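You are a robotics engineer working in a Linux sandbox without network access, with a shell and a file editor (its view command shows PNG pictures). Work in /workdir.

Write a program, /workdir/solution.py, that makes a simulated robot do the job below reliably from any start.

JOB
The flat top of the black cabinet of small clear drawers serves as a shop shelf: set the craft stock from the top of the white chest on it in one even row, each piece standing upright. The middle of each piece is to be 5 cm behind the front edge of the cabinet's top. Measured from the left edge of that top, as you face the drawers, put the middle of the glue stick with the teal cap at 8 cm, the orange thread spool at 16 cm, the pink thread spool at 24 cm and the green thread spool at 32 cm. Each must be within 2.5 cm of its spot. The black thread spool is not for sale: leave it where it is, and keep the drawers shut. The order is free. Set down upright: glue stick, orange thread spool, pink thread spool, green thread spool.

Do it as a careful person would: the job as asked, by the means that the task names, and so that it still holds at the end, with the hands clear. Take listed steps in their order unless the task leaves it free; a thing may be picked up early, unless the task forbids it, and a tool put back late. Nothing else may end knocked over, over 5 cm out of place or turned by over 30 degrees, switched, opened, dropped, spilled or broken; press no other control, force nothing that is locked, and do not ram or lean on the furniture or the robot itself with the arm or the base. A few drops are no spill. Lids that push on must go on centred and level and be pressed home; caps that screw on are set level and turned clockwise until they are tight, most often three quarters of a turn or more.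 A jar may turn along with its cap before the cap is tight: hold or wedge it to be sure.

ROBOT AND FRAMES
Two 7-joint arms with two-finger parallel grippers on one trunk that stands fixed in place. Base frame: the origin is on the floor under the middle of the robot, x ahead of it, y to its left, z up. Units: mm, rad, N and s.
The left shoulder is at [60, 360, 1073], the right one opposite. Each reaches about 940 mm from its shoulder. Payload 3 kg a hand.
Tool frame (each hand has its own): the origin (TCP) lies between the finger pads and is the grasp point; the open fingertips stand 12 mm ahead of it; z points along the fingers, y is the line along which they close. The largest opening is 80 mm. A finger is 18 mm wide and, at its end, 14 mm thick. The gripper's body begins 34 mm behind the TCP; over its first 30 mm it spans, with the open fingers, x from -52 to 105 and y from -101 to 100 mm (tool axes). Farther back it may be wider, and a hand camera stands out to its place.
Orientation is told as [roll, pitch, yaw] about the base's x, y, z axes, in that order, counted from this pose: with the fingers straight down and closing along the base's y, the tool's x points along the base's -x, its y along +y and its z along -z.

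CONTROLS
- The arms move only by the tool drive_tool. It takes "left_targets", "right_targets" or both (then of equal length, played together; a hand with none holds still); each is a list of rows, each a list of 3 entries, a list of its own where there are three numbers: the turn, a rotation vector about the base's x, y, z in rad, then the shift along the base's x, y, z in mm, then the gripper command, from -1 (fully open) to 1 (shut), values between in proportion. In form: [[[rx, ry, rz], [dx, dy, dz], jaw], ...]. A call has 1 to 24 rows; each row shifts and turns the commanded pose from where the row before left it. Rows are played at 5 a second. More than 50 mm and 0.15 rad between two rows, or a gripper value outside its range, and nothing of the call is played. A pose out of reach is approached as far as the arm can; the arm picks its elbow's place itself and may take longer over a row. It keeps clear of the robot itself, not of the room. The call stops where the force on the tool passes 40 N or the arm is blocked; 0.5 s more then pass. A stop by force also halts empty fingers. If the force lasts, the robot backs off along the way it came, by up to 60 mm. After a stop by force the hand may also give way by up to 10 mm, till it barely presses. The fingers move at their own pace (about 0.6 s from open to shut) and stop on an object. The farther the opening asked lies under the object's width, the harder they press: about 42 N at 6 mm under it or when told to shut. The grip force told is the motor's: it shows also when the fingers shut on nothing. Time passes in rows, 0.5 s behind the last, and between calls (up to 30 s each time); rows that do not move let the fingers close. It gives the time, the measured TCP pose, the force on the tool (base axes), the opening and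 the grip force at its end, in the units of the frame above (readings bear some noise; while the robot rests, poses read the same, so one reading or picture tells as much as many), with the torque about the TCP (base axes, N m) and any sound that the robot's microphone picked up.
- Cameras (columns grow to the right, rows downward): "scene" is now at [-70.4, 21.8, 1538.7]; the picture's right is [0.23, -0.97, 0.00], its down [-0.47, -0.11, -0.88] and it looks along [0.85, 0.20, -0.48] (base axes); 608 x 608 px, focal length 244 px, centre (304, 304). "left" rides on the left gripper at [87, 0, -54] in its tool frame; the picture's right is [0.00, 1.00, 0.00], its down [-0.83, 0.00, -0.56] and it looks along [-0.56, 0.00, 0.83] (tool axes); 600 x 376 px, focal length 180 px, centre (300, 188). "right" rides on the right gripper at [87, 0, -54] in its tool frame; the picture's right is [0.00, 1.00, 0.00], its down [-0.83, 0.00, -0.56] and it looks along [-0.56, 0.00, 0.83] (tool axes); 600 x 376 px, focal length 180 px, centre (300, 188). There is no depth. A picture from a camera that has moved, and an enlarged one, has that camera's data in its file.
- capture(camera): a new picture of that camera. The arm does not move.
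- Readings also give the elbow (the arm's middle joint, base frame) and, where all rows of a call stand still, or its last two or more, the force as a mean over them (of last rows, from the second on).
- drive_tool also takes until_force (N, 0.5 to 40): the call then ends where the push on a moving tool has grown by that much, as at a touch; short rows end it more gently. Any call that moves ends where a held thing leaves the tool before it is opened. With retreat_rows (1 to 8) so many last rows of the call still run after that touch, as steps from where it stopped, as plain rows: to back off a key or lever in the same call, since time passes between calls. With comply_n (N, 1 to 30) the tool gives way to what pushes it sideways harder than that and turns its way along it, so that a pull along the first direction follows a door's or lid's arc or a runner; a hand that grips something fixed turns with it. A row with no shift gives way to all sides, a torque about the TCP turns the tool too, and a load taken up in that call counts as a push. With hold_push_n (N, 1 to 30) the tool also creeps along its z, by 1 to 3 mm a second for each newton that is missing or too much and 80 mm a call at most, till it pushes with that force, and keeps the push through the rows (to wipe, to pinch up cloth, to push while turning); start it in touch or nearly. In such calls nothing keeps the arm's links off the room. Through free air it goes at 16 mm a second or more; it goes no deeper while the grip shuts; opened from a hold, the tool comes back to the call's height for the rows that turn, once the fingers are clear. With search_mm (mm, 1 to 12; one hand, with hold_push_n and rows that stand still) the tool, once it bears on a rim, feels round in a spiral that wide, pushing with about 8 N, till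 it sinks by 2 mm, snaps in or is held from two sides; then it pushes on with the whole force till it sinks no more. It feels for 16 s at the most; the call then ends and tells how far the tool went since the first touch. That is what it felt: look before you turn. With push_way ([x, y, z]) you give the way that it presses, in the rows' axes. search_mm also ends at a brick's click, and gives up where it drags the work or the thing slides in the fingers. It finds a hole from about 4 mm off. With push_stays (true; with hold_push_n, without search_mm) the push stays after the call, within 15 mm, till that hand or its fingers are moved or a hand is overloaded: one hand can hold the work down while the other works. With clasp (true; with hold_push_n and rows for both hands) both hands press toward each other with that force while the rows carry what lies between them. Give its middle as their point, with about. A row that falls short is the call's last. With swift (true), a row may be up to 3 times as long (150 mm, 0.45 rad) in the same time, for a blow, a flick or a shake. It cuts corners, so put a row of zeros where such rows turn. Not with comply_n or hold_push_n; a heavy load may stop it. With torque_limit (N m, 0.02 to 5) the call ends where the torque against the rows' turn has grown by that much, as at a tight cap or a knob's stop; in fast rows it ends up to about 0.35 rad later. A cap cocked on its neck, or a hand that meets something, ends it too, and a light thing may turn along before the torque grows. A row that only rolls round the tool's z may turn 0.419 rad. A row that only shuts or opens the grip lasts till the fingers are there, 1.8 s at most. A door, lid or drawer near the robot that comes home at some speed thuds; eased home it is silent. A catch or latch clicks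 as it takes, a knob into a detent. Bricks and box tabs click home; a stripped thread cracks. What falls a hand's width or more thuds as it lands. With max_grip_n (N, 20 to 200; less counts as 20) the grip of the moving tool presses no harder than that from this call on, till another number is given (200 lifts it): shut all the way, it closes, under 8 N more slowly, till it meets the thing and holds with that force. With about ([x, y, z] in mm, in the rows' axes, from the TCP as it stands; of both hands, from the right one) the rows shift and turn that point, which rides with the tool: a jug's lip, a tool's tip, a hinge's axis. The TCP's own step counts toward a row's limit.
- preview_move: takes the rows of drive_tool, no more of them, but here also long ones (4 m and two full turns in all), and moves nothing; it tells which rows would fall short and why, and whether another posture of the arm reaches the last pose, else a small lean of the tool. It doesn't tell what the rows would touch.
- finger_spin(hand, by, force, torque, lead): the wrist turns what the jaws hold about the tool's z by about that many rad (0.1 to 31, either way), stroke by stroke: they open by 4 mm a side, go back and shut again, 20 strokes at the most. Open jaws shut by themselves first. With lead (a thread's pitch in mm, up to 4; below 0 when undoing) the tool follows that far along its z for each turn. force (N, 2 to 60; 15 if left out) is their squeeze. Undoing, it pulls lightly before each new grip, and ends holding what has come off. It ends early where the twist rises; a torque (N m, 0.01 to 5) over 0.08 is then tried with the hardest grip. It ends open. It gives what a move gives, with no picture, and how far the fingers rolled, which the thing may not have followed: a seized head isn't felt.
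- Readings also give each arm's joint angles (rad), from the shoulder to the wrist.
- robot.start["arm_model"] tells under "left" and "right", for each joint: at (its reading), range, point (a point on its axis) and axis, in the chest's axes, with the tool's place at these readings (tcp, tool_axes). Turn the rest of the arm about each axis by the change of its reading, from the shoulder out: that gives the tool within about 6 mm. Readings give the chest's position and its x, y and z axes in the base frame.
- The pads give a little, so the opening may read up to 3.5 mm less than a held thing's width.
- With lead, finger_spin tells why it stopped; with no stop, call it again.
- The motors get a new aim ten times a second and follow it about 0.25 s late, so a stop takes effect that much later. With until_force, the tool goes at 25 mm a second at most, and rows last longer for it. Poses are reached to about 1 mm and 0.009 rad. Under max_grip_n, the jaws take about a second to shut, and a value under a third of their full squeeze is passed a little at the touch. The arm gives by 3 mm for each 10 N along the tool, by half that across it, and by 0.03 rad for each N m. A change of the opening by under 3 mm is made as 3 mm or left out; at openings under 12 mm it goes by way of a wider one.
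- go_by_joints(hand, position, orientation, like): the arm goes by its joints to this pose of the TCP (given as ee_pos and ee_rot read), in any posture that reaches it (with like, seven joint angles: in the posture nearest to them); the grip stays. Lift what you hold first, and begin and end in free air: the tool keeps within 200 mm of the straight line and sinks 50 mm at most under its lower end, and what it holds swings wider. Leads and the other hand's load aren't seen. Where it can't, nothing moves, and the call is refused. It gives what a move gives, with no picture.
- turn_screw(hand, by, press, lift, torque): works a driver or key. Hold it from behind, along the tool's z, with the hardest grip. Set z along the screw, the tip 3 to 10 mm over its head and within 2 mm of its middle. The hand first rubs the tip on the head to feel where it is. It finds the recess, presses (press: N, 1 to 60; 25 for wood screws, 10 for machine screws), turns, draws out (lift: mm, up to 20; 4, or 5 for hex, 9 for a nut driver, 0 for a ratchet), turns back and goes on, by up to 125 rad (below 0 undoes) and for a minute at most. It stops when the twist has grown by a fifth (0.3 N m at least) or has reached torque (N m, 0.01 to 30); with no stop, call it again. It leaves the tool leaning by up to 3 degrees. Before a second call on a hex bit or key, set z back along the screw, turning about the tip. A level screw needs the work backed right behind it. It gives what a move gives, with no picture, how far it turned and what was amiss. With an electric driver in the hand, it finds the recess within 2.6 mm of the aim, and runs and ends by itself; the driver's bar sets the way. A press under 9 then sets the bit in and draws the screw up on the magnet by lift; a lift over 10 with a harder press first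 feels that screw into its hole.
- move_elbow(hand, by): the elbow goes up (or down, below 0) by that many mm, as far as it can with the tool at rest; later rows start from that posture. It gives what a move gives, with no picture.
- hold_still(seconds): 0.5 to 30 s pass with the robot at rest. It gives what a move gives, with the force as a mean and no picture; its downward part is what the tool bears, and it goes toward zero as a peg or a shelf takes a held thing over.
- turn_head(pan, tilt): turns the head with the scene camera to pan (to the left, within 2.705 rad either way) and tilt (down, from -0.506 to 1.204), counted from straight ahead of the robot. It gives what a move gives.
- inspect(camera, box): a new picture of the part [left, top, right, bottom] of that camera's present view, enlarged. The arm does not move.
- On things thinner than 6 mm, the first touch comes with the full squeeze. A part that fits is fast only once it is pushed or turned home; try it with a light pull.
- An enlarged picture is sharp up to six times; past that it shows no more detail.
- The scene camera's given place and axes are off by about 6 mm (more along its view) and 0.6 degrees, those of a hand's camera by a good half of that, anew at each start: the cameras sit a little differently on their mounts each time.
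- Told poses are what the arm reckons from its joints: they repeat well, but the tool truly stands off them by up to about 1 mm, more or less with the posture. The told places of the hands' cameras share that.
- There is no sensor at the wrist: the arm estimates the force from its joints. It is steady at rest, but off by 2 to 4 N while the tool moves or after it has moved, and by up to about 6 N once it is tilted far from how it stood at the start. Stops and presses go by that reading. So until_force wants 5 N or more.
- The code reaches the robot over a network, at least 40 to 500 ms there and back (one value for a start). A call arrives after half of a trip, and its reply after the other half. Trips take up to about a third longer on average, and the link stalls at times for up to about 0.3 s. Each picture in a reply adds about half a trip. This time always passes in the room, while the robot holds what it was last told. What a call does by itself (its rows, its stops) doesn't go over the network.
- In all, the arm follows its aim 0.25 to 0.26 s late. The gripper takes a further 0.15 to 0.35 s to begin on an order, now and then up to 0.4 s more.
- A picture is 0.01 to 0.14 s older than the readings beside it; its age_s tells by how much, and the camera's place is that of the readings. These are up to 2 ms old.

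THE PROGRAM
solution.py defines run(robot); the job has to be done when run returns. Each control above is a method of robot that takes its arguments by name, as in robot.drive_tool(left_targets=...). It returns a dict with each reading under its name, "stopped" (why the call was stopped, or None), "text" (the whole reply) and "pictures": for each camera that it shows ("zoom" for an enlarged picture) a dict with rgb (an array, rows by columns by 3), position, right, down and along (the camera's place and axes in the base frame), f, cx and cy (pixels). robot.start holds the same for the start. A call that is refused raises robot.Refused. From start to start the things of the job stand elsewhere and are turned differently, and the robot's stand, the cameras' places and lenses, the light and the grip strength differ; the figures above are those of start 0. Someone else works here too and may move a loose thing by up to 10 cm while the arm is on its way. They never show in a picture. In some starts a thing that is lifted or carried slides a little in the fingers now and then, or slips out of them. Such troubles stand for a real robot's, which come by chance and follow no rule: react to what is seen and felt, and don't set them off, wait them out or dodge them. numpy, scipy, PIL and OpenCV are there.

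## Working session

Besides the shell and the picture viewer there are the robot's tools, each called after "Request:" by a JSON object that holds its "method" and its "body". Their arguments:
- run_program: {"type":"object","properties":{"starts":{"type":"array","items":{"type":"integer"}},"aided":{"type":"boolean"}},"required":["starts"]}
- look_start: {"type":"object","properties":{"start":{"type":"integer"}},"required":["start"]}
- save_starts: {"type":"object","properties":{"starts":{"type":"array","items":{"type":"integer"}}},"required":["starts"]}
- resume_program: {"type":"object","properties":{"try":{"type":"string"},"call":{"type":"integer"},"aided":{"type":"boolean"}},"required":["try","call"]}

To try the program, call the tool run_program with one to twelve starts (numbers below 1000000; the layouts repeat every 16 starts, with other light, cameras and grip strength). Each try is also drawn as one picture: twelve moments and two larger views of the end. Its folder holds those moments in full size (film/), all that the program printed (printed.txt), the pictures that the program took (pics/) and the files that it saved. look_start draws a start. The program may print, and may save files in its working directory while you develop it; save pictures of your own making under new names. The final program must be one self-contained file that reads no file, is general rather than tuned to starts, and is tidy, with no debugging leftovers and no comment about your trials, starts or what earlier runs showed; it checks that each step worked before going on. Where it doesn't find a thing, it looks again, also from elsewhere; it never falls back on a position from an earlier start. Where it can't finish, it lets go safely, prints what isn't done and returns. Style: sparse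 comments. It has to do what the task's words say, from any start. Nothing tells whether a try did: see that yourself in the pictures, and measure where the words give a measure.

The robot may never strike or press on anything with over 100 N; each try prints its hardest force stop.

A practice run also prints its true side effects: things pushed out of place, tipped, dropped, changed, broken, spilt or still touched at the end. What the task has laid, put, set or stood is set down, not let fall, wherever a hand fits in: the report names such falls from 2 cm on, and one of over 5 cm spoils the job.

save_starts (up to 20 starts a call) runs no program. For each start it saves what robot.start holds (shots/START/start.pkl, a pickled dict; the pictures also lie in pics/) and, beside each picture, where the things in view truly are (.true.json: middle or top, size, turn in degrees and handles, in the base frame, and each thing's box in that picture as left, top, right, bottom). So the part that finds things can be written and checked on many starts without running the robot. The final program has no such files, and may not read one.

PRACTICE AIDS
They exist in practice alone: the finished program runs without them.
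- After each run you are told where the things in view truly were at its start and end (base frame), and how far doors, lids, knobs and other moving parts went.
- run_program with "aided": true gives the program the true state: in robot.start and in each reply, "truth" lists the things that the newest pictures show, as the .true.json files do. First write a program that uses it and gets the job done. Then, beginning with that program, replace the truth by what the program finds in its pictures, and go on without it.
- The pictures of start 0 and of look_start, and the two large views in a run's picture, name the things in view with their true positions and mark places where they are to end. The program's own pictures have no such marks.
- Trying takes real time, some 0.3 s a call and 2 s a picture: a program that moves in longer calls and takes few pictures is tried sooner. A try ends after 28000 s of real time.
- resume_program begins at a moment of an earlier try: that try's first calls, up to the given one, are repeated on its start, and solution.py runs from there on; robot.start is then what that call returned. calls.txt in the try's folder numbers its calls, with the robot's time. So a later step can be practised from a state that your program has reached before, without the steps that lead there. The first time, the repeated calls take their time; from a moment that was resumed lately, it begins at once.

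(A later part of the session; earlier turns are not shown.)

```bash
cd /workdir && ls dev dev/parts runs | head -120 && cat dev/parts/1_head.py dev/parts/2_see.py
```

```text
dev:
3_plan_old.py
aided1.py
base.py
brief.sh
build.sh
data.py
debug.py
ed.py
exp.py
geo.py
geom.py
ident.py
kin.py
lay.py
lib.py
m.png
m_left0.png
m_left1.png
m_right0.png
m_right1.png
m_scene0.png
m_scene1.png
mont.py
parts
parts_v1
quiet.py
t1.py
t2.py
t3.py
t4.py
t5.py
tplan.py
truecam.json
truecam.py
x_slip.py
x_slip2.py
x_stat.py

dev/parts:
1_head.py
2_see.py
3_plan.py
4_motion.py
5_job.py

runs:
002_start0
003_start0
004_start0
005_start0
006_start1
006_start10
006_start13
006_start15
006_start2
006_start3
006_start4
006_start5
006_start6
006_start8
007_start4
008_start6
009_start1
010_start1
011_start16
011_start18
011_start19
011_start20
011_start21
011_start22
011_start23
011_start24
012_start18
013_start18
014_start18
015_start18
016_start18
017_start16
017_start18
017_start22
017_start24
018_start16
018_start18
019_start1
019_start16
019_start18
019_start26
019_start28
019_start6
"""Sets a glue stick and three thread spools in a row on top of the drawer cabinet.

The left arm does the work, guided by its hand camera. The row is at the end of its reach, so
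pieces are taken with a leaning hand. A pose is [x, y, z, tilt, heading]: the TCP in mm, the
fingers' lean from straight down, and the way the camera's side of the hand faces, in degrees.
"""
from collections import Counter
from dataclasses import dataclass, field
from functools import lru_cache

import cv2
import numpy as np
from scipy.spatial.transform import Rotation

UP = np.array([0.0, 0.0, 1.0])
FINGERS_DOWN = np.diag([-1.0, 1.0, -1.0])

GLUE, ORANGE, PINK, GREEN, BLACK = ("glue stick", "orange thread spool", "pink thread spool",
                                    "green thread spool", "black thread spool")
ROW = {GREEN: 320.0, PINK: 240.0, ORANGE: 160.0, GLUE: 80.0}  # from the top's left edge
ROW_DEPTH = 50.0
ROW_TOLERANCE = 14.0

CABINET_WIDTH, CABINET_DEPTH, CABINET_HEIGHT = 400.0, 160.0, 300.0
CHEST_LEDGE, CHEST_SIDE = 275.0, 100.0  # how far the chest's top juts out round the cabinet

PADS = np.array([0.0, 0.0, 3.0])  # their middle, in the tool's frame
PALM = 37.0  # its distance from there
OPENING, WIDE_OPENING = 52.0, 72.0


class Trouble(Exception):
    """A step did not work out."""


def unit(v):
    v = np.asarray(v, float)
    return v / np.linalg.norm(v, axis=-1, keepdims=True)


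def level(heading):
    a = np.radians(heading)
    return np.stack([np.cos(a), np.sin(a), np.zeros_like(a)], -1)


def angle_between(a, b):
    return np.degrees(np.arccos(np.clip((a * b).sum(-1), -1, 1)))


def tool_axes(pose):
    """The tool's x, y and z as the columns of a matrix, for one pose or many."""
    pose = np.asarray(pose, float)
    tilt, ahead = np.radians(pose[..., 3:4]), level(pose[..., 4])
    x = np.cos(tilt) * ahead + np.sin(tilt) * UP
    z = np.sin(tilt) * ahead - np.cos(tilt) * UP
    return np.stack([x, np.cross(z, x), z], -1)


def shifted(pose, by):
    pose = np.array(pose, float)
    pose[..., :3] += by
    return pose


def box_corners(low, high):
    return np.array(np.meshgrid(*zip(low, high)), float).reshape(3, -1).T


@dataclass(frozen=True)
class Shape:
    radius: float
    height: float
    grip: float  # height at which the pads take it
    tilt: float  # the hand's best tilt for that
    lean: float  # it still comes to stand if let go at this angle


SPOOL = Shape(13.7, 43.0, 24.0, 46.0, 13.0)
STICK = Shape(12.2, 91.0, 54.0, 55.0, 6.0)
SHAPES = {GREEN: SPOOL, PINK: SPOOL, ORANGE: SPOOL, GLUE: STICK, BLACK: SPOOL}


@dataclass
class Piece:
    name: str
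    foot: np.ndarray
    axis: np.ndarray = field(default_factory=UP.copy)

    @classmethod
    def resting(cls, name, point, axis):
        """The piece standing or lying with its middle over a point of a surface."""
        shape = SHAPES[name]
        rise = shape.height / 2 if abs(axis[2]) > 0.5 else shape.radius
        return cls(name, point + rise * UP - axis * shape.height / 2, axis)

    @property
    def shape(self):
        return SHAPES[self.name]

    @property
    def middle(self):
        return self.at(self.shape.height / 2)

    @property
    def upright(self):
        return self.axis[2] > 0.5

    @property
    def lying(self):
        return abs(self.axis[2]) <= 0.5

    def at(self, height):
        return self.foot + np.multiply.outer(height, self.axis)

    @property
    def lowest(self):
        along = self.axis[2]
        return (self.foot[2] + min(along, 0) * self.shape.height
                - self.shape.radius * np.sqrt(max(1 - along ** 2, 0)))

    def reversed(self):
        return Piece(self.name, self.at(self.shape.height), -self.axis)

    def to_tool(self, position, axes):
        return Piece(self.name, (self.foot - position) @ axes, self.axis @ axes)

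    def to_base(self, position, axes):
        return Piece(self.name, position + axes @ self.foot, axes @ self.axis)

    def distance(self, other):
        """How far either end is from the same end of the other."""
        ends = np.array([0, self.shape.height])
        return np.linalg.norm(self.at(ends) - other.at(ends), axis=1).max()

    def core(self):
        return self.at(np.linspace(0, self.shape.height, int(self.shape.height / 8) + 2))

    def gap(self, other):
        span = np.linalg.norm(self.core()[:, None] - other.core(), axis=2).min()
        return span - self.shape.radius - other.shape.radius

    def skin(self):
        a = unit(np.cross(self.axis, UP if self.lying else [1.0, 0, 0]))
        ring = level(np.arange(0, 360, 36.0)) @ [a, np.cross(self.axis, a), self.axis]
        return (self.core()[:, None] + self.shape.radius * ring).reshape(-1, 3)


@dataclass
class Cabinet:
    """Its frame starts at the top's front left corner: x runs back, y to the left, z up."""
    corner: np.ndarray
    yaw: float

    @property
    def axes(self):
        return np.array([level(self.yaw), level(self.yaw + 90), UP])

    def to_base(self, points):
        return self.corner + np.asarray(points, float) @ self.axes

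    def to_local(self, points):
        return (points - self.corner) @ self.axes.T

    def pose(self, x, y, z, tilt, heading=0.0):
        return np.array([*self.to_base([x, y, z]), tilt, heading])

    def home(self, tilt=30.0):
        return self.pose(-170, -180, 60, tilt)

    def spot(self, name):
        return self.to_base([ROW_DEPTH, -ROW[name], 0])

    @property
    def base(self):
        return self.corner[2] - CABINET_HEIGHT

    def carries(self, point):
        return point[2] > self.corner[2] - 30

    def body(self):
        return self.to_base(box_corners([0, -CABINET_WIDTH, -CABINET_HEIGHT], [CABINET_DEPTH, 0, 0]))

    def chest(self):
        return self.to_base(box_corners([-CHEST_LEDGE, -CABINET_WIDTH - CHEST_SIDE, -CABINET_HEIGHT],
                                        [CABINET_DEPTH, CHEST_SIDE, -CABINET_HEIGHT]))

    def surface_under(self, point):
        """Height of the cabinet's or chest's top under a point, or None."""
        x, y, _ = self.to_local(point)
        if 0 < x < CABINET_DEPTH and -CABINET_WIDTH < y < 0:
            return self.corner[2]
        if -CHEST_LEDGE < x < CABINET_DEPTH and -CABINET_WIDTH - CHEST_SIDE < y < CHEST_SIDE:
            return self.base
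        return None


# ---------------------------------------------------------------- seeing

# Hue, its tolerance, and the saturation from which a pixel counts as that colour.
COLOURS = {"orange": (23, 12, 0.55), "wood": (28, 18, 0.24), "pink": (337, 30, 0.16),
           "green": (125, 26, 0.2), "teal": (177, 26, 0.16)}
# Coloured bands as (colour, from, to, radius, weight), the most telling one first.
FLANGES = (("wood", 0, 6, 13.5, 1), ("wood", 37, 43, 13.5, 1))
BANDS = {GREEN: (("green", 6, 37, 11, 1),),
         PINK: (("pink", 6, 37, 11, 1),),
         ORANGE: (("wood", 6, 37, 11, 0.5), ("orange", 6, 37, 11, 0.5), *FLANGES),
         BLACK: (*FLANGES[::-1], ("black", 6, 37, 11, 1)),
         GLUE: (("teal", 65, 91, 12.2, 1), ("teal", 0, 10, 11.5, 1))}
ENDS = {ORANGE: "wood", BLACK: "wood", GLUE: "teal"}
SURE, LIKELY = 0.45, 0.3  # shares of a piece's looks that the pictures must bear out


def climb(merit, start, spread, rounds=9, tries=120):
    """Maximises a function of many guesses at once by a narrowing random search."""
    rng = np.random.default_rng(0)
    best, scatter = np.array(start, float), np.diag(np.square(spread))
    for _ in range(rounds):
        guesses = np.vstack([best, rng.multivariate_normal(best, scatter, tries)])
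        values = merit(guesses)
        elite = guesses[np.argsort(-values)[:tries // 8]]
        best, scatter = elite[0], 0.2 * scatter + 0.8 * np.cov(elite.T)
    return best, values.max()


class View:
    """A picture with its camera."""

    def __init__(self, picture, white=1.0):
        self.origin = np.array(picture["position"])
        self.axes = np.array([picture["right"], picture["down"], picture["along"]])
        self.f, self.centre = picture["f"], np.array([picture["cx"], picture["cy"]]) - 0.5
        self.rgb = cv2.GaussianBlur(np.float32(picture["rgb"] / white), (0, 0), 0.7)
        self.log = np.log(self.rgb + 12)
        self.light = self.log.mean(2)
        self.clear_to = np.full(self.light.shape, 1e4, np.float32)
        self.telling, self.cues = {}, {}

    def project(self, points):
        local = np.float32(points - self.origin) @ np.float32(self.axes.T)
        depth = np.maximum(local[..., 2:], 1)
        return np.float32(local[..., :2] * self.f / depth + self.centre), depth[..., 0]

    @staticmethod
    def read(image, pixels, outside=0.0):
        return cv2.remap(image, pixels, None, cv2.INTER_LINEAR, borderValue=outside)

    def shows(self, pixels, depth):
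        return depth < cv2.remap(self.clear_to, pixels, None, cv2.INTER_NEAREST)

    def outline(self, corners):
        """The pixels that a convex body covers."""
        mask = np.zeros(self.light.shape, np.uint8)
        pixels, depth = self.project(corners)
        if (depth > 10).sum() > 2:
            cv2.fillConvexPoly(mask, cv2.convexHull(np.int32(pixels[depth > 10].round())), 1)
        return mask

    def block(self, corners):
        """Notes that a convex body hides what lies behind it."""
        covered = self.outline(corners) > 0
        self.clear_to[covered] = np.minimum(self.clear_to[covered], self.project(corners)[1].mean())

    def mark_furniture(self, cabinet):
        """Wood and black only tell of a spool where the background is neither."""
        chest, body = self.outline(cabinet.chest()), self.outline(cabinet.body())
        self.telling = {"wood": chest | body, "black": chest > body}

    def on_plane(self, pixel, height):
        ray = np.append((pixel - self.centre) / self.f, 1) @ self.axes
        return self.origin + ray * (height - self.origin[2]) / min(ray[2], -0.01)

    def cue(self, colour):
        """From 1 where a pixel has this colour to -1 where it has not."""
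        if colour not in self.cues:
            hue, saturation, value = cv2.split(cv2.cvtColor(self.rgb, cv2.COLOR_RGB2HSV))
            if colour == "black":
                cue = np.clip((0.45 - value / np.percentile(value, 70)) / 0.12, -1, 1)
            else:
                middle, tolerance, least = COLOURS[colour]
                off = np.abs((hue - middle + 180) % 360 - 180)
                strength = saturation * value / (value + 12)
                cue = np.clip(np.minimum((tolerance - off) / 6, (strength - least) / 0.08), -1, 1)
            self.cues[colour] = np.float32(np.where(self.telling.get(colour, True), cue,
                                                    np.minimum(cue, 0.2)))
        return self.cues[colour]

    def contrast(self, dark, light, blur=0.0):
        """How well points that should be dark stand out from their light partners, up to 1."""
        image = cv2.GaussianBlur(self.light, (0, 0), blur) if blur else self.light
        (a, depth), (b, _) = self.project(dark), self.project(light)
        seen = self.shows(a, depth) & self.shows(b, depth)
        return (np.tanh((self.read(image, b) - self.read(image, a)) / 0.6) * seen).mean(-1)


def edge_pairs(start, end, outward, n):
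    """Points along a line, each with a partner beside it."""
    line = np.linspace(start, end, n + 2)[1:-1]
    return np.stack([line, line + outward])


def cabinet_pairs(margin):
    """Dark and light points of the cabinet: the bars between its drawers and its top's rim."""
    ys = np.linspace(-6.5, 6.5 - CABINET_WIDTH, 5)
    zs = np.linspace(-6.5, 2.5 - CABINET_HEIGHT, 5)
    pairs = []
    for left, right in zip(ys, ys[1:]):
        for top, bottom in zip(zs, zs[1:]):
            pairs += [edge_pairs([4, left, top], [4, left, bottom], [0, -margin, 0], 2),
                      edge_pairs([4, right, top], [4, right, bottom], [0, margin, 0], 2),
                      edge_pairs([4, left, top], [4, right, top], [0, 0, -margin], 2),
                      edge_pairs([4, left, bottom], [4, right, bottom], [0, 0, margin], 2)]
    inset = margin / 2 + 2.5
    left, right, back = -inset, inset - CABINET_WIDTH, CABINET_DEPTH - inset
    pairs += [edge_pairs([0, left, 0], [back, left, 0], [0, margin, 0], 10),
              edge_pairs([0, right, 0], [back, right, 0], [0, -margin, 0], 10),
              edge_pairs([back, left, 0], [back, right, 0], [margin, 0, 0], 20)]
    return np.concatenate(pairs, 1)


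def cabinet_merit(views, guesses, margin, blur=0.0):
    """For guesses [x, y, z, yaw] of the cabinet's corner."""
    axes = np.stack([level(guesses[:, 3]), level(guesses[:, 3] + 90),
                     np.tile(UP, (len(guesses), 1))], 1)
    dark, light = (guesses[:, None, :3] + points @ axes for points in cabinet_pairs(margin))
    return np.mean([view.contrast(dark, light, blur) for view in views], 0)


def fit_cabinet(views, guess, spread):
    best = np.append(guess.corner, guess.yaw)
    best, _ = climb(lambda g: cabinet_merit(views, g, 16, 2), best, [spread] * 3 + [3], tries=400)
    best, merit = climb(lambda g: cabinet_merit(views, g, 9), best, [5, 5, 5, 1])
    return Cabinet(best[:3], best[3]), merit


def find_cabinet(view):
    """Searches the space that the arm can serve."""
    grid = np.mgrid[600:1101:25, 0:801:16, 900:1351:16, 0:1].reshape(4, -1).T.astype(float)
    merit = np.concatenate([cabinet_merit([view], part, 30, 2) for part in np.array_split(grid, 20)])
    fits = [fit_cabinet([view], Cabinet(grid[i, :3], 0.0), 15) for i in np.argsort(-merit)[:4]]
    return max(fits, key=lambda fit: fit[1])


def pad_pairs(width):
    """Dark and light points round the outlines of both pads, in the tool's frame."""
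    side, tip, rear, inner, outer = 8.0, 10.0, -5.5, width / 2 + 1, width / 2 + 9
    pairs = np.concatenate([
        edge_pairs([side, inner, tip - 1], [side, outer, tip - 1], [0, 0, 2], 8),
        edge_pairs([1 - side, inner, rear], [1 - side, outer, rear], [-2, 0, 0], 8),
        edge_pairs([side, outer - 1, tip], [side, outer - 1, rear], [0, 2, 0], 6),
        edge_pairs([side, outer - 1, rear], [-side, outer - 1, rear], [0, 2, 0], 6),
        edge_pairs([-side, inner + 1, tip], [-side, inner + 1, rear], [0, -2, 0], 6)], 1)
    return np.concatenate([pairs, pairs * [1, -1, 1]], 1)


def fit_mount(view, axes, width, told):
    """The camera's true place in the tool's frame, from where it sees the pads."""
    dark, light = pad_pairs(width)

    def merit(mounts, blur):
        a, b = (view.origin + (points - mounts[:, None]) @ axes.T for points in (dark, light))
        return view.contrast(a, b, blur)

    mount, _ = climb(lambda m: merit(m, 2.5), told, [4, 4, 4], tries=400)
    return climb(lambda m: merit(m, 0), mount, [1, 1, 1])


@lru_cache
def patches(name):
    """The coloured parts of a piece as (colour, points, normals, areas, hidden by its ends).
    The z axis is the piece's own; of its sides only the half toward +x is given."""
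    shape, parts = SHAPES[name], []
    turn = np.radians(np.arange(-82.5, 90, 15))
    out = np.stack([np.cos(turn), np.sin(turn), 0 * turn], 1)
    for colour, low, high, radius, weight in BANDS[name]:
        n = int(np.ceil((high - low) / 3))
        heights = low + (np.arange(n) + 0.5) * (high - low) / n
        points = (radius * out + heights[:, None, None] * UP).reshape(-1, 3)
        area = weight * np.pi * radius * (high - low) / len(points)
        sunk = (low, high) if radius < shape.radius - 1.5 else None
        parts.append((colour, points, np.tile(out, (n, 1)), area, sunk))
    if name in ENDS:
        k = np.arange(60) + 0.5
        disc = shape.radius * np.sqrt(k / 60)[:, None] * level(137.5 * k)
        for points, normal in ((disc, -UP), (disc + shape.height * UP, UP)):
            parts.append((ENDS[name], points, np.tile(normal, (60, 1)),
                          np.pi * shape.radius ** 2 / 60, None))
    return parts


def evidence(view, name, feet, axes, distance):
    """How much of a piece a view bears out, and how much it could, for many poses (in mm2)."""
    shape = SHAPES[name]
    eye = view.origin - feet
    rise = (eye * axes).sum(1, keepdims=True)
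    front = eye - rise * axes + 1e-6
    reach = np.linalg.norm(front, axis=1, keepdims=True)
    frames = np.stack([front / reach, np.cross(axes, front / reach), axes], 1)
    eye = np.hstack([reach, 0 * reach, rise])[:, None]

    def project(points):
        return view.project(feet[:, None] + points @ frames)

    def facing(points, normals):
        rays = eye - points
        span = np.linalg.norm(rays, axis=2)
        return np.maximum((rays * normals).sum(2), 0) / span, (distance / span) ** 2

    terms = []
    for colour, points, normals, area, sunk in patches(name):
        pixels, depth = project(points)
        slant, nearness = facing(points, normals)
        weight = area * slant * nearness * view.shows(pixels, depth)
        if sunk:
            share = np.abs(np.clip(rise, *sunk) - points[:, 2]) / (np.abs(rise - points[:, 2]) + 0.1)
            past = points[:, :2] + share[..., None] * (eye[..., :2] - points[:, :2])
            weight *= np.clip(np.linalg.norm(past, axis=2) - shape.radius + 0.5, 0, 1)
        terms.append((weight, view.read(view.cue(colour), pixels)))

    ring = level(np.arange(0, 360, 15.0))
    for end, normal in ((0 * UP, -UP), (shape.height * UP, UP)):
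        (a, depth), (b, _) = (project(end + (shape.radius + d) * ring) for d in (-1.3, 1.3))
        step = np.linalg.norm(view.read(view.log, a) - view.read(view.log, b), axis=2)
        slant = facing(end[None], normal)[0]
        terms.append((8 * np.minimum(3 * slant, 1) * view.shows(a, depth), np.tanh(step / 0.25)))
    if shape is SPOOL:
        top = shape.height * UP
        (a, depth), (b, _) = (project(top + r * ring[::2]) for r in (1.8, 5.5))
        step = view.read(view.light, b) - view.read(view.light, a)
        slant = facing(top[None], UP)[0]
        terms.append((25 * slant * view.shows(a, depth), 1.6 * np.tanh(step / 0.4) - 0.6))
    return sum((w * cue).sum(1) for w, cue in terms), sum(w.sum(1) for w, _ in terms)


def spill(view, piece):
    """How much of its colour lies just outside a piece's outline (in mm2)."""
    depth = view.project(piece.middle)[1]
    scale = view.f / depth
    away = cv2.distanceTransform(1 - view.outline(piece.skin()), cv2.DIST_L2, 3)
    around = (2 * scale < away) & (away < 12 * scale) & (depth < view.clear_to)
    return (view.cue(BANDS[piece.name][0][0])[around] > 0.25).sum() / scale ** 2


@dataclass
class Match:
    piece: Piece
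    found: float
    possible: float

    @property
    def share(self):
        return self.found / max(self.possible, 300)

    @property
    def merit(self):
        return self.found + 70 * self.piece.upright


def fit_piece(views, piece, shifts, turn=None, pivot=None, stiffness=0.0):
    """Moves a piece till it matches the views: by multiples of the shifts, and by a multiple
    of a rotation vector about the pivot. The stiffness is what a multiple of 1 costs."""
    pivot = piece.middle if pivot is None else pivot

    def posed(guesses):
        feet, axes = piece.foot, np.tile(piece.axis, (len(guesses), 1))
        if turn is not None:
            turns = Rotation.from_rotvec(guesses[:, -1:] * turn)
            feet, axes = pivot + turns.apply(piece.foot - pivot), turns.apply(piece.axis)
        return feet + guesses[:, :len(shifts)] @ shifts, axes

    def total(guesses):
        return sum(np.array(evidence(view, piece.name, *posed(guesses),
                                     np.linalg.norm(view.origin - piece.middle))) for view in views)

    n = len(shifts) + (turn is not None)
    best, _ = climb(lambda g: total(g)[0] - stiffness * (g ** 2).sum(1), np.zeros(n), np.ones(n),
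                    rounds=n + 4)
    (foot,), (axis,) = posed(best[None])
    fitted, (found, possible) = Piece(piece.name, foot, axis), total(best[None])[:, 0]
    return Match(fitted, found - sum(spill(view, fitted) for view in views), possible)


def fit_resting(views, piece):
    """Fits a piece on its surface, either way round."""
    shifts = 5 * np.eye(3)[:2]
    match = fit_piece(views, piece, shifts, 0.2 * UP if piece.lying else None, stiffness=1)
    other = fit_piece(views, match.piece.reversed(), shifts / 3, stiffness=1)
    return other if other.merit > match.merit + 30 else match


def guesses_from_colour(view, name, cabinet):
    """Ways in which the piece could rest where the view shows a patch of its colour."""
    colour, low, high, _, _ = BANDS[name][0]
    _, _, stats, centres = cv2.connectedComponentsWithStats(np.uint8(view.cue(colour) > 0))
    for area, centre in zip(stats[1:, cv2.CC_STAT_AREA], centres[1:]):
        for height in (cabinet.corner[2], cabinet.base):
            size = area * (view.project(view.on_plane(centre, height))[1] / view.f) ** 2
            if not 60 < size < 9000 or height > view.origin[2] - 50:
                continue
            for axis in (UP, -UP, *level(np.arange(0, 360, 20.0))):
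                piece = Piece.resting(name, height * UP, axis)
                band = piece.at((low + high) / 2)
                piece.foot = piece.foot + view.on_plane(centre, band[2]) - band
                if cabinet.surface_under(piece.middle) == height:
                    yield piece


def search(views, name, cabinet, taken=()):
    """The best match for a piece anywhere on the furniture but in the others' places."""
    guesses = [piece for view in views for piece in guesses_from_colour(view, name, cabinet)
               if all(np.linalg.norm(piece.middle - other.middle) > 20 for other in taken)]
    matches = []
    for lying in (False, True):
        group = [piece for piece in guesses if piece.lying == lying]
        if group:
            feet, axes = np.array([(piece.foot, piece.axis) for piece in group]).transpose(1, 0, 2)
            middles = feet + axes * SHAPES[name].height / 2
            found = sum(evidence(view, name, feet, axes,
                                 np.linalg.norm(view.origin - middles, axis=1)[:, None])[0]
                        for view in views)
            matches += [fit_resting(views, group[i]) for i in np.argsort(-found)[:3]]
    matches = [match for match in matches if match.share > SURE
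               and cabinet.surface_under(match.piece.middle)
               and all(match.piece.gap(other) > -10 for other in taken)]
    return max(matches, key=lambda match: match.merit, default=None)


def colour_cast(view, cabinet):
    """The tint of the chest's white top."""
    grid = np.mgrid[30 - CHEST_LEDGE:-30:20, -CABINET_WIDTH:0:20, -CABINET_HEIGHT:0:CABINET_HEIGHT]
    pixels, depth = view.project(cabinet.to_base(grid.reshape(3, 1, -1).T))
    rgb = view.read(view.rgb, pixels)[view.shows(pixels, depth)]
    return np.median(rgb / rgb.mean(1, keepdims=True), 0)
```

```bash
cd /workdir && cat dev/parts/3_plan.py
```

```text
# ---------------------------------------------------------------- planning

FAR = 3000.0
# Space to keep out of, in the cabinet's frame, as rows of low and high corner.
FURNITURE = np.array([
    [[-8, -CABINET_WIDTH, -FAR], [FAR, 0, -20]],  # drawers with their pulls
    [[0, -CABINET_WIDTH, -FAR], [FAR, 0, 0]],
    [[-CHEST_LEDGE - 10, -FAR, -FAR], [FAR, FAR, -CABINET_HEIGHT]],
    [[-FAR, CHEST_SIDE + 35, -FAR], [FAR, FAR, FAR]],  # side wall
    [[CABINET_DEPTH, -FAR, -FAR], [FAR, FAR, FAR]],  # back wall
    [[-FAR, CHEST_SIDE - 15, -FAR], [-400, FAR, -170]],  # window sill
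    [[-FAR, -FAR, -FAR], [FAR, -CABINET_WIDTH - CHEST_SIDE - 50, -190]],  # table and its load
    [[-50, -FAR, 370], [FAR, FAR, FAR]],  # wall shelf
    [[100, -FAR, 200], [FAR, FAR, FAR]],  # its brackets
])


def hand_boxes(opening):
    gap = opening / 2
    return np.array([
        [[-22, -102, -65], [22, 102, -34]], [[-32, -104, -108], [32, 104, -60]],
        [[-35, -100, -137], [35, 92, -108]], [[-52, -17, -80], [-25, 17, -44]],
        [[30, -8, -95], [80, 8, -62]], [[78, -14, -80], [96, 14, -48]],
        [[90, -14, -76], [108, 14, -60]],
        [[-9, gap, -8], [9, gap + 14, 12]], [[-9, -gap - 14, -8], [9, -gap, 12]],
        [[-11, gap, -34], [11, gap + 26, -8]], [[-11, -gap - 26, -34], [11, -gap, -8]]], float)


def box_edges(boxes):
    """The corners of boxes, and points along their edges in y."""
    return np.array([[x, y, z] for low, high in boxes for x in (low[0], high[0])
                     for z in (low[2], high[2])
                     for y in np.linspace(low[1], high[1], 2 + int((high[1] - low[1]) / 40))])


def box_distance(points, boxes):
    """Signed distance from the nearest box to each point."""
    best = np.full(points.shape[:-1], np.inf, np.float32)
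    x, y, z = np.moveaxis(points.astype(np.float32), -1, 0)
    for low, high in boxes.astype(np.float32):
        a, b, c = (np.maximum(l - v, v - h) for v, l, h in zip((x, y, z), low, high))
        outside = np.sqrt(np.maximum(a, 0) ** 2 + np.maximum(b, 0) ** 2 + np.maximum(c, 0) ** 2)
        best = np.minimum(best, outside + np.minimum(np.maximum(np.maximum(a, b), c), 0))
    return best


def distance_from(pieces, points):
    gaps = [np.linalg.norm(points[..., None, :] - piece.core(), axis=-1).min(-1) - piece.shape.radius
            for piece in pieces]
    return np.min([np.full(points.shape[:-1], FAR), *gaps], 0)


class Arm:
    """Kinematics of the left arm for many postures at once, its links as spheres."""

    def __init__(self, start):
        model, axes = start["arm_model"]["left"], np.array(start["chest axes"])
        origin = np.array(start["chest position"])
        self.zero, self.range = np.array(model["at"]), np.array(model["range"])
        self.points = origin + np.array(model["point"]) @ axes
        self.axes = unit(np.array(model["axis"]) @ axes)
        self.tcp = origin + np.array(model["tcp"]) @ axes
        self.tool = (np.array(model["tool_axes"]) @ axes).T
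        elbow, wrist = self.points[3], self.points[4]
        back, side = self.axes[4], -self.axes[5]
        self.spheres = [(3, elbow + s * self.axes[3], 62) for s in (-45, 45)]
        self.spheres += [(4, wrist + b * back + s * side, r) for b, s, r in (
            (330, 0, 62), (260, 0, 60), (195, 30, 58), (135, 72, 44), (70, 85, 44), (0, 75, 58),
            (0, 0, 54))]
        self.spheres += [(5, self.tcp - d * self.tool[:, 2], 50) for d in (150, 195, 240)]
        self.radii = np.array([r for _, _, r in self.spheres])

    def forward(self, q):
        """TCP, tool axes, Jacobian (in m and rad) and the spheres' centres."""
        turn, shift = np.tile(np.eye(3), (len(q), 1, 1)), np.zeros((len(q), 3))
        links, points, axes = [], [], []
        for i, (point, axis) in enumerate(zip(self.points, self.axes)):
            points.append(turn @ point + shift)
            axes.append(turn @ axis)
            turn = turn @ Rotation.from_rotvec(np.outer(q[:, i] - self.zero[i], axis)).as_matrix()
            shift = points[-1] - turn @ point
            links.append((turn, shift))
        tcp, points, axes = turn @ self.tcp + shift, np.stack(points, 1), np.stack(axes, 1)
        jacobian = np.concatenate([np.cross(axes, tcp[:, None] - points) / 1000, axes], 2)
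        centres = np.stack([links[i][0] @ c + links[i][1] for i, c, _ in self.spheres], 1)
        return tcp, turn @ self.tool, jacobian.transpose(0, 2, 1), centres

    def track(self, q, poses):
        """One step to nearby poses with the least joint motion, as the controller makes it.
        Gives the joints, the spheres, and how far the posture is from a limit (1 will do)."""
        want = tool_axes(poses)
        for last in (False, False, False, True):
            tcp, axes, jacobian, centres = self.forward(q)
            twist = 0.5 * np.cross(axes, want, axis=1).sum(2)
            error = np.concatenate([(poses[:, :3] - tcp) / 1000, twist], 1)
            if not last:
                square = jacobian @ jacobian.transpose(0, 2, 1) + 1e-5 * np.eye(6)
                step = np.einsum("nji,nj->ni", jacobian,
                                 np.linalg.solve(square, error[..., None])[..., 0])
                q = q + step / np.maximum(1, np.abs(step).max(1, keepdims=True) / 0.4)
        to_limit = np.minimum(q - self.range[:, 0], self.range[:, 1] - q).min(1)
        ease = np.minimum(to_limit / 0.25, np.linalg.svd(jacobian, compute_uv=False)[:, -1] / 0.025)
        return q, centres, np.where(np.abs(error).max(1) < 0.002, ease, 0)


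def stride(a, b):
    """Length of the way between poses in mm, a degree counting as 4 mm."""
    d = np.abs(b - a)
    return np.maximum(np.linalg.norm(d[..., :3], axis=-1), 4 * np.hypot(d[..., 3], d[..., 4]))


@dataclass
class Way:
    """Waypoints from home to where a piece is taken or set down. The last one before that
    pose is `loaded` with the piece in the hand and `empty` without."""
    home: np.ndarray
    far: np.ndarray
    loaded: np.ndarray
    pose: np.ndarray
    empty: np.ndarray
    held: Piece  # in the tool's frame
    room: float = 0.0
    merit: float = 0.0

    @property
    def opening(self):
        return opening_for(self.held)

    @property
    def kind(self):
        return tuple(np.round(self.held.axis, 2) + 0.0)

    def shift(self, by):
        self.loaded, self.pose, self.empty = shifted([self.loaded, self.pose, self.empty], by)


def opening_for(held):
    return WIDE_OPENING if abs(held.axis[1]) > 0.5 else OPENING


@dataclass
class Move:
    pick: Way
    place: Way
    goal: Piece

    @property
    def room(self):
        return min(self.pick.room, self.place.room)

    @property
    def merit(self):
        return (min(self.room, 12) + self.pick.merit / 2 + self.place.merit
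                - abs(self.place.pose[3] - self.goal.shape.tilt) / 4)


class Planner:
    ROOMY, ENOUGH, LEAST = 18.0, 9.0, 4.0  # clearances in mm
    TILTS = np.arange(-45, 81, 5.0)

    def __init__(self, arm, cabinet, home_joints):
        self.arm, self.cabinet, self.home_joints = arm, cabinet, home_joints

    def way_to(self, pose, held):
        home = self.cabinet.home(np.clip(pose[3], 0, 65))
        if self.cabinet.carries(pose):
            loaded = shifted(pose, 16 * UP)
            far = shifted(loaded, -(self.cabinet.to_local(pose[:3])[0] + 75) * self.cabinet.axes[0])
            return Way(home, far, loaded, pose, shifted(pose, -60 * tool_axes(pose)[:, 2]), held)
        return Way(home, shifted(pose, 120 * UP), shifted(pose, 25 * UP), pose,
                   shifted(pose, 60 * UP), held)

    def hand_room(self, poses, others, opening):
        boxes, axes = hand_boxes(opening), tool_axes(poses)
        edges = poses[:, None, :3] + box_edges(boxes) @ axes.transpose(0, 2, 1)
        # The surfaces' heights are known better than anything else: count them as roomier.
        room = box_distance(self.cabinet.to_local(edges) + 3 * UP, FURNITURE).min(1)
        for piece in others:
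            near = np.linalg.norm(poses[:, :3] - piece.middle, axis=1) < 230
            if near.any():
                skin = (piece.skin() - poses[near, None, :3]) @ axes[near]
                room[near] = np.minimum(room[near], box_distance(skin, boxes).min(1))
        return room

    def arm_room(self, centres, others):
        room = np.minimum(box_distance(self.cabinet.to_local(centres), FURNITURE),
                          distance_from(others, centres))
        return (room - self.arm.radii).min(1) - 10

    def path_room(self, paths, joints, others, opening, held=None):
        """Least clearance along each path, or less where the arm comes near its limits."""
        q, room = np.tile(joints, (len(paths), 1)), np.full(len(paths), self.ROOMY)
        stops = paths.transpose(1, 0, 2)
        for here, there in zip(stops, stops[1:]):
            n = int(stride(here, there).max() / 25) + 1
            for k in range(1, n + 1):
                live = room > 0
                if not live.any():
                    return room
                poses = (here + (there - here) * k / n)[live]
                q[live], centres, ease = self.arm.track(q[live], poses)
                rooms = [room[live], self.hand_room(poses, others, opening),
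                         self.arm_room(centres, others), self.ENOUGH + 20 * (ease - 1)]
                if held:
                    core = poses[:, None, :3] + held.core() @ tool_axes(poses).transpose(0, 2, 1)
                    rooms.append(distance_from(others, core).min(1) - held.shape.radius)
                room[live] = np.min(rooms, 0)
        return room

    def route(self, start, joints, way, others):
        """Waypoints that carry a piece toward a way's end: as low over the chest as there is
        room, and up or down close to the cabinet, far from the chest's edge."""
        cabinet, carries = self.cabinet, self.cabinet.carries
        lowest = max(pose[2] - CABINET_HEIGHT * carries(pose) for pose in (start, way.pose))

        def leg(pose, over_chest, at_cabinet, back):
            if not carries(pose):
                return [shifted(pose, (lowest + over_chest - pose[2]) * UP)] * 2
            pose = shifted(pose, -back * cabinet.axes[0])
            return [pose, shifted(pose, (lowest + at_cabinet - pose[2]) * UP)]

        if carries(start) and carries(way.pose):
            routes = [[way.far] * 4]
        else:
            sizes = [(low, high, back) for high in (25, 60, 120, 180, 240) for back in (0, 25, 50)
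                     for low in (25, 60, 120) if low <= high]
            routes = [leg(start, *size) + leg(way.far, *size)[::-1] for size in sizes]
        routes.append([leg(start, 120, 0, 0)[0], way.home, way.home, way.far])
        paths = np.array([[start, *route, way.loaded, way.pose] for route in routes])
        room = self.path_room(paths, joints, others, 30, way.held)
        return routes[np.argmax(room >= min(room.max() - 1, self.ENOUGH))]

    def clearest(self, ways, others):
        """The best of the ways for each kind of hold."""
        best = {}
        for opening in {way.opening for way in ways}:
            group = [way for way in ways if way.opening == opening]
            room = self.hand_room(np.array([way.pose for way in group]), others, opening)
            group = [way for way, r in zip(group, room) if r >= self.LEAST]
            if not group:
                continue
            paths = np.array([[self.cabinet.home(), way.home, way.far, way.loaded, way.pose]
                              + [way.empty] * int(self.cabinet.carries(way.pose)) for way in group])
            for way, room in zip(group, self.path_room(paths, self.home_joints, others, opening)):
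                x, y, _ = way.pose[:3] - self.arm.points[0]
                way.room = room
                way.merit -= abs(way.pose[4] - np.degrees(np.arctan2(y, x))) / 25
                rival = best.get(way.kind)
                if room >= self.LEAST and not (rival and rival.room + rival.merit > room + way.merit):
                    best[way.kind] = way
        return best

    def turns(self, headings):
        return np.array([[0, 0, 0, tilt, heading] for tilt in self.TILTS for heading in headings])

    def headings(self, piece):
        if piece.lying:
            along = np.degrees(np.arctan2(piece.axis[1], piece.axis[0]))
            return [h for h in along + np.arange(-180, 361, 90) if -50 <= h <= 230]
        if self.cabinet.carries(piece.middle):
            return np.arange(-30, 46, 7.5)
        return np.arange(-45, 226, 15.0)

    def picks(self, piece):
        """Ways to take a piece by its sides or, if it is short and lying, by its ends."""
        ways, shape = [], piece.shape
        for pose in self.turns(self.headings(piece)):
            axes = tool_axes(pose)
            by_ends = abs(axes[:, 1] @ piece.axis) > 0.5
            if by_ends and shape.height > WIDE_OPENING - 20:
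                continue
            height = shape.height / 2 if by_ends or piece.axis[2] < -0.5 else shape.grip
            pose[:3] = piece.at(height) + 3 * UP * piece.lying - axes @ PADS
            held = piece.to_tool(pose[:3], axes)
            if held.lowest > PADS[2] - PALM + 7:
                ways.append(self.way_to(pose, held))
        return ways

    def places(self, held, goal, lean):
        """Ways to set a held piece down, leaning by so many degrees at most."""
        poses, ways = self.turns(self.headings(goal)), []
        askew = angle_between(tool_axes(poses) @ held.axis, goal.axis)
        for pose, angle in zip(poses[askew <= lean], askew[askew <= lean]):
            turned = held.to_base(np.zeros(3), tool_axes(pose))
            pose[:3] = *(goal.foot - turned.foot)[:2], goal.lowest - turned.lowest
            ways.append(self.way_to(pose, held))
            ways[-1].merit = -angle / 2
        return ways

    def place(self, held, goal, others):
        ways = self.clearest(self.places(held, goal, held.shape.lean), others)
        return next(iter(ways.values()), None)

    def move(self, piece, goal, others):
        """The best way to bring a piece to a goal, or None."""
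        picks = self.picks(piece)
        lean = 1 if piece.upright and goal.upright else piece.shape.lean
        holds = {way.kind: way.held for way in picks}
        places = self.clearest([way for held in holds.values()
                                for way in self.places(held, goal, lean)], others)
        picks = self.clearest([way for way in picks if way.kind in places], others)
        moves = [Move(pick, places[kind], goal) for kind, pick in picks.items()]
        return max(moves, default=None, key=lambda move: move.merit)

    def stages(self, name, others, near):
        """Free places in the middle of the chest, with the piece standing or else lying."""
        points = self.cabinet.to_base([[x, y, -CABINET_HEIGHT] for x in (-200, -160)
                                       for y in range(-340, -39, 30)])
        for axis in (UP, *level(np.array([180.0, 135.0, 90.0]))):
            free = []
            for point in points:
                stage = Piece.resting(name, point, axis)
                gap = min([120] + [stage.gap(other) for other in others])
                if gap > 35:
                    free.append((np.linalg.norm(stage.middle - near) / 10 - gap, stage))
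            yield from (stage for _, stage in sorted(free, key=lambda f: f[0])[:5:2])

    def detour(self, piece, goal, others):
        """A move to a place on the chest from which the goal is easier to reach, or None."""
        fallback = None
        for stage in self.stages(piece.name, others, piece.middle):
            move = self.move(piece, stage, others) if stage.distance(piece) > 25 else None
            if move and self.move(stage, goal, others):
                return move
            if move and not fallback and piece.axis[2] < stage.axis[2] - 0.5:
                fallback = move
        return fallback
```

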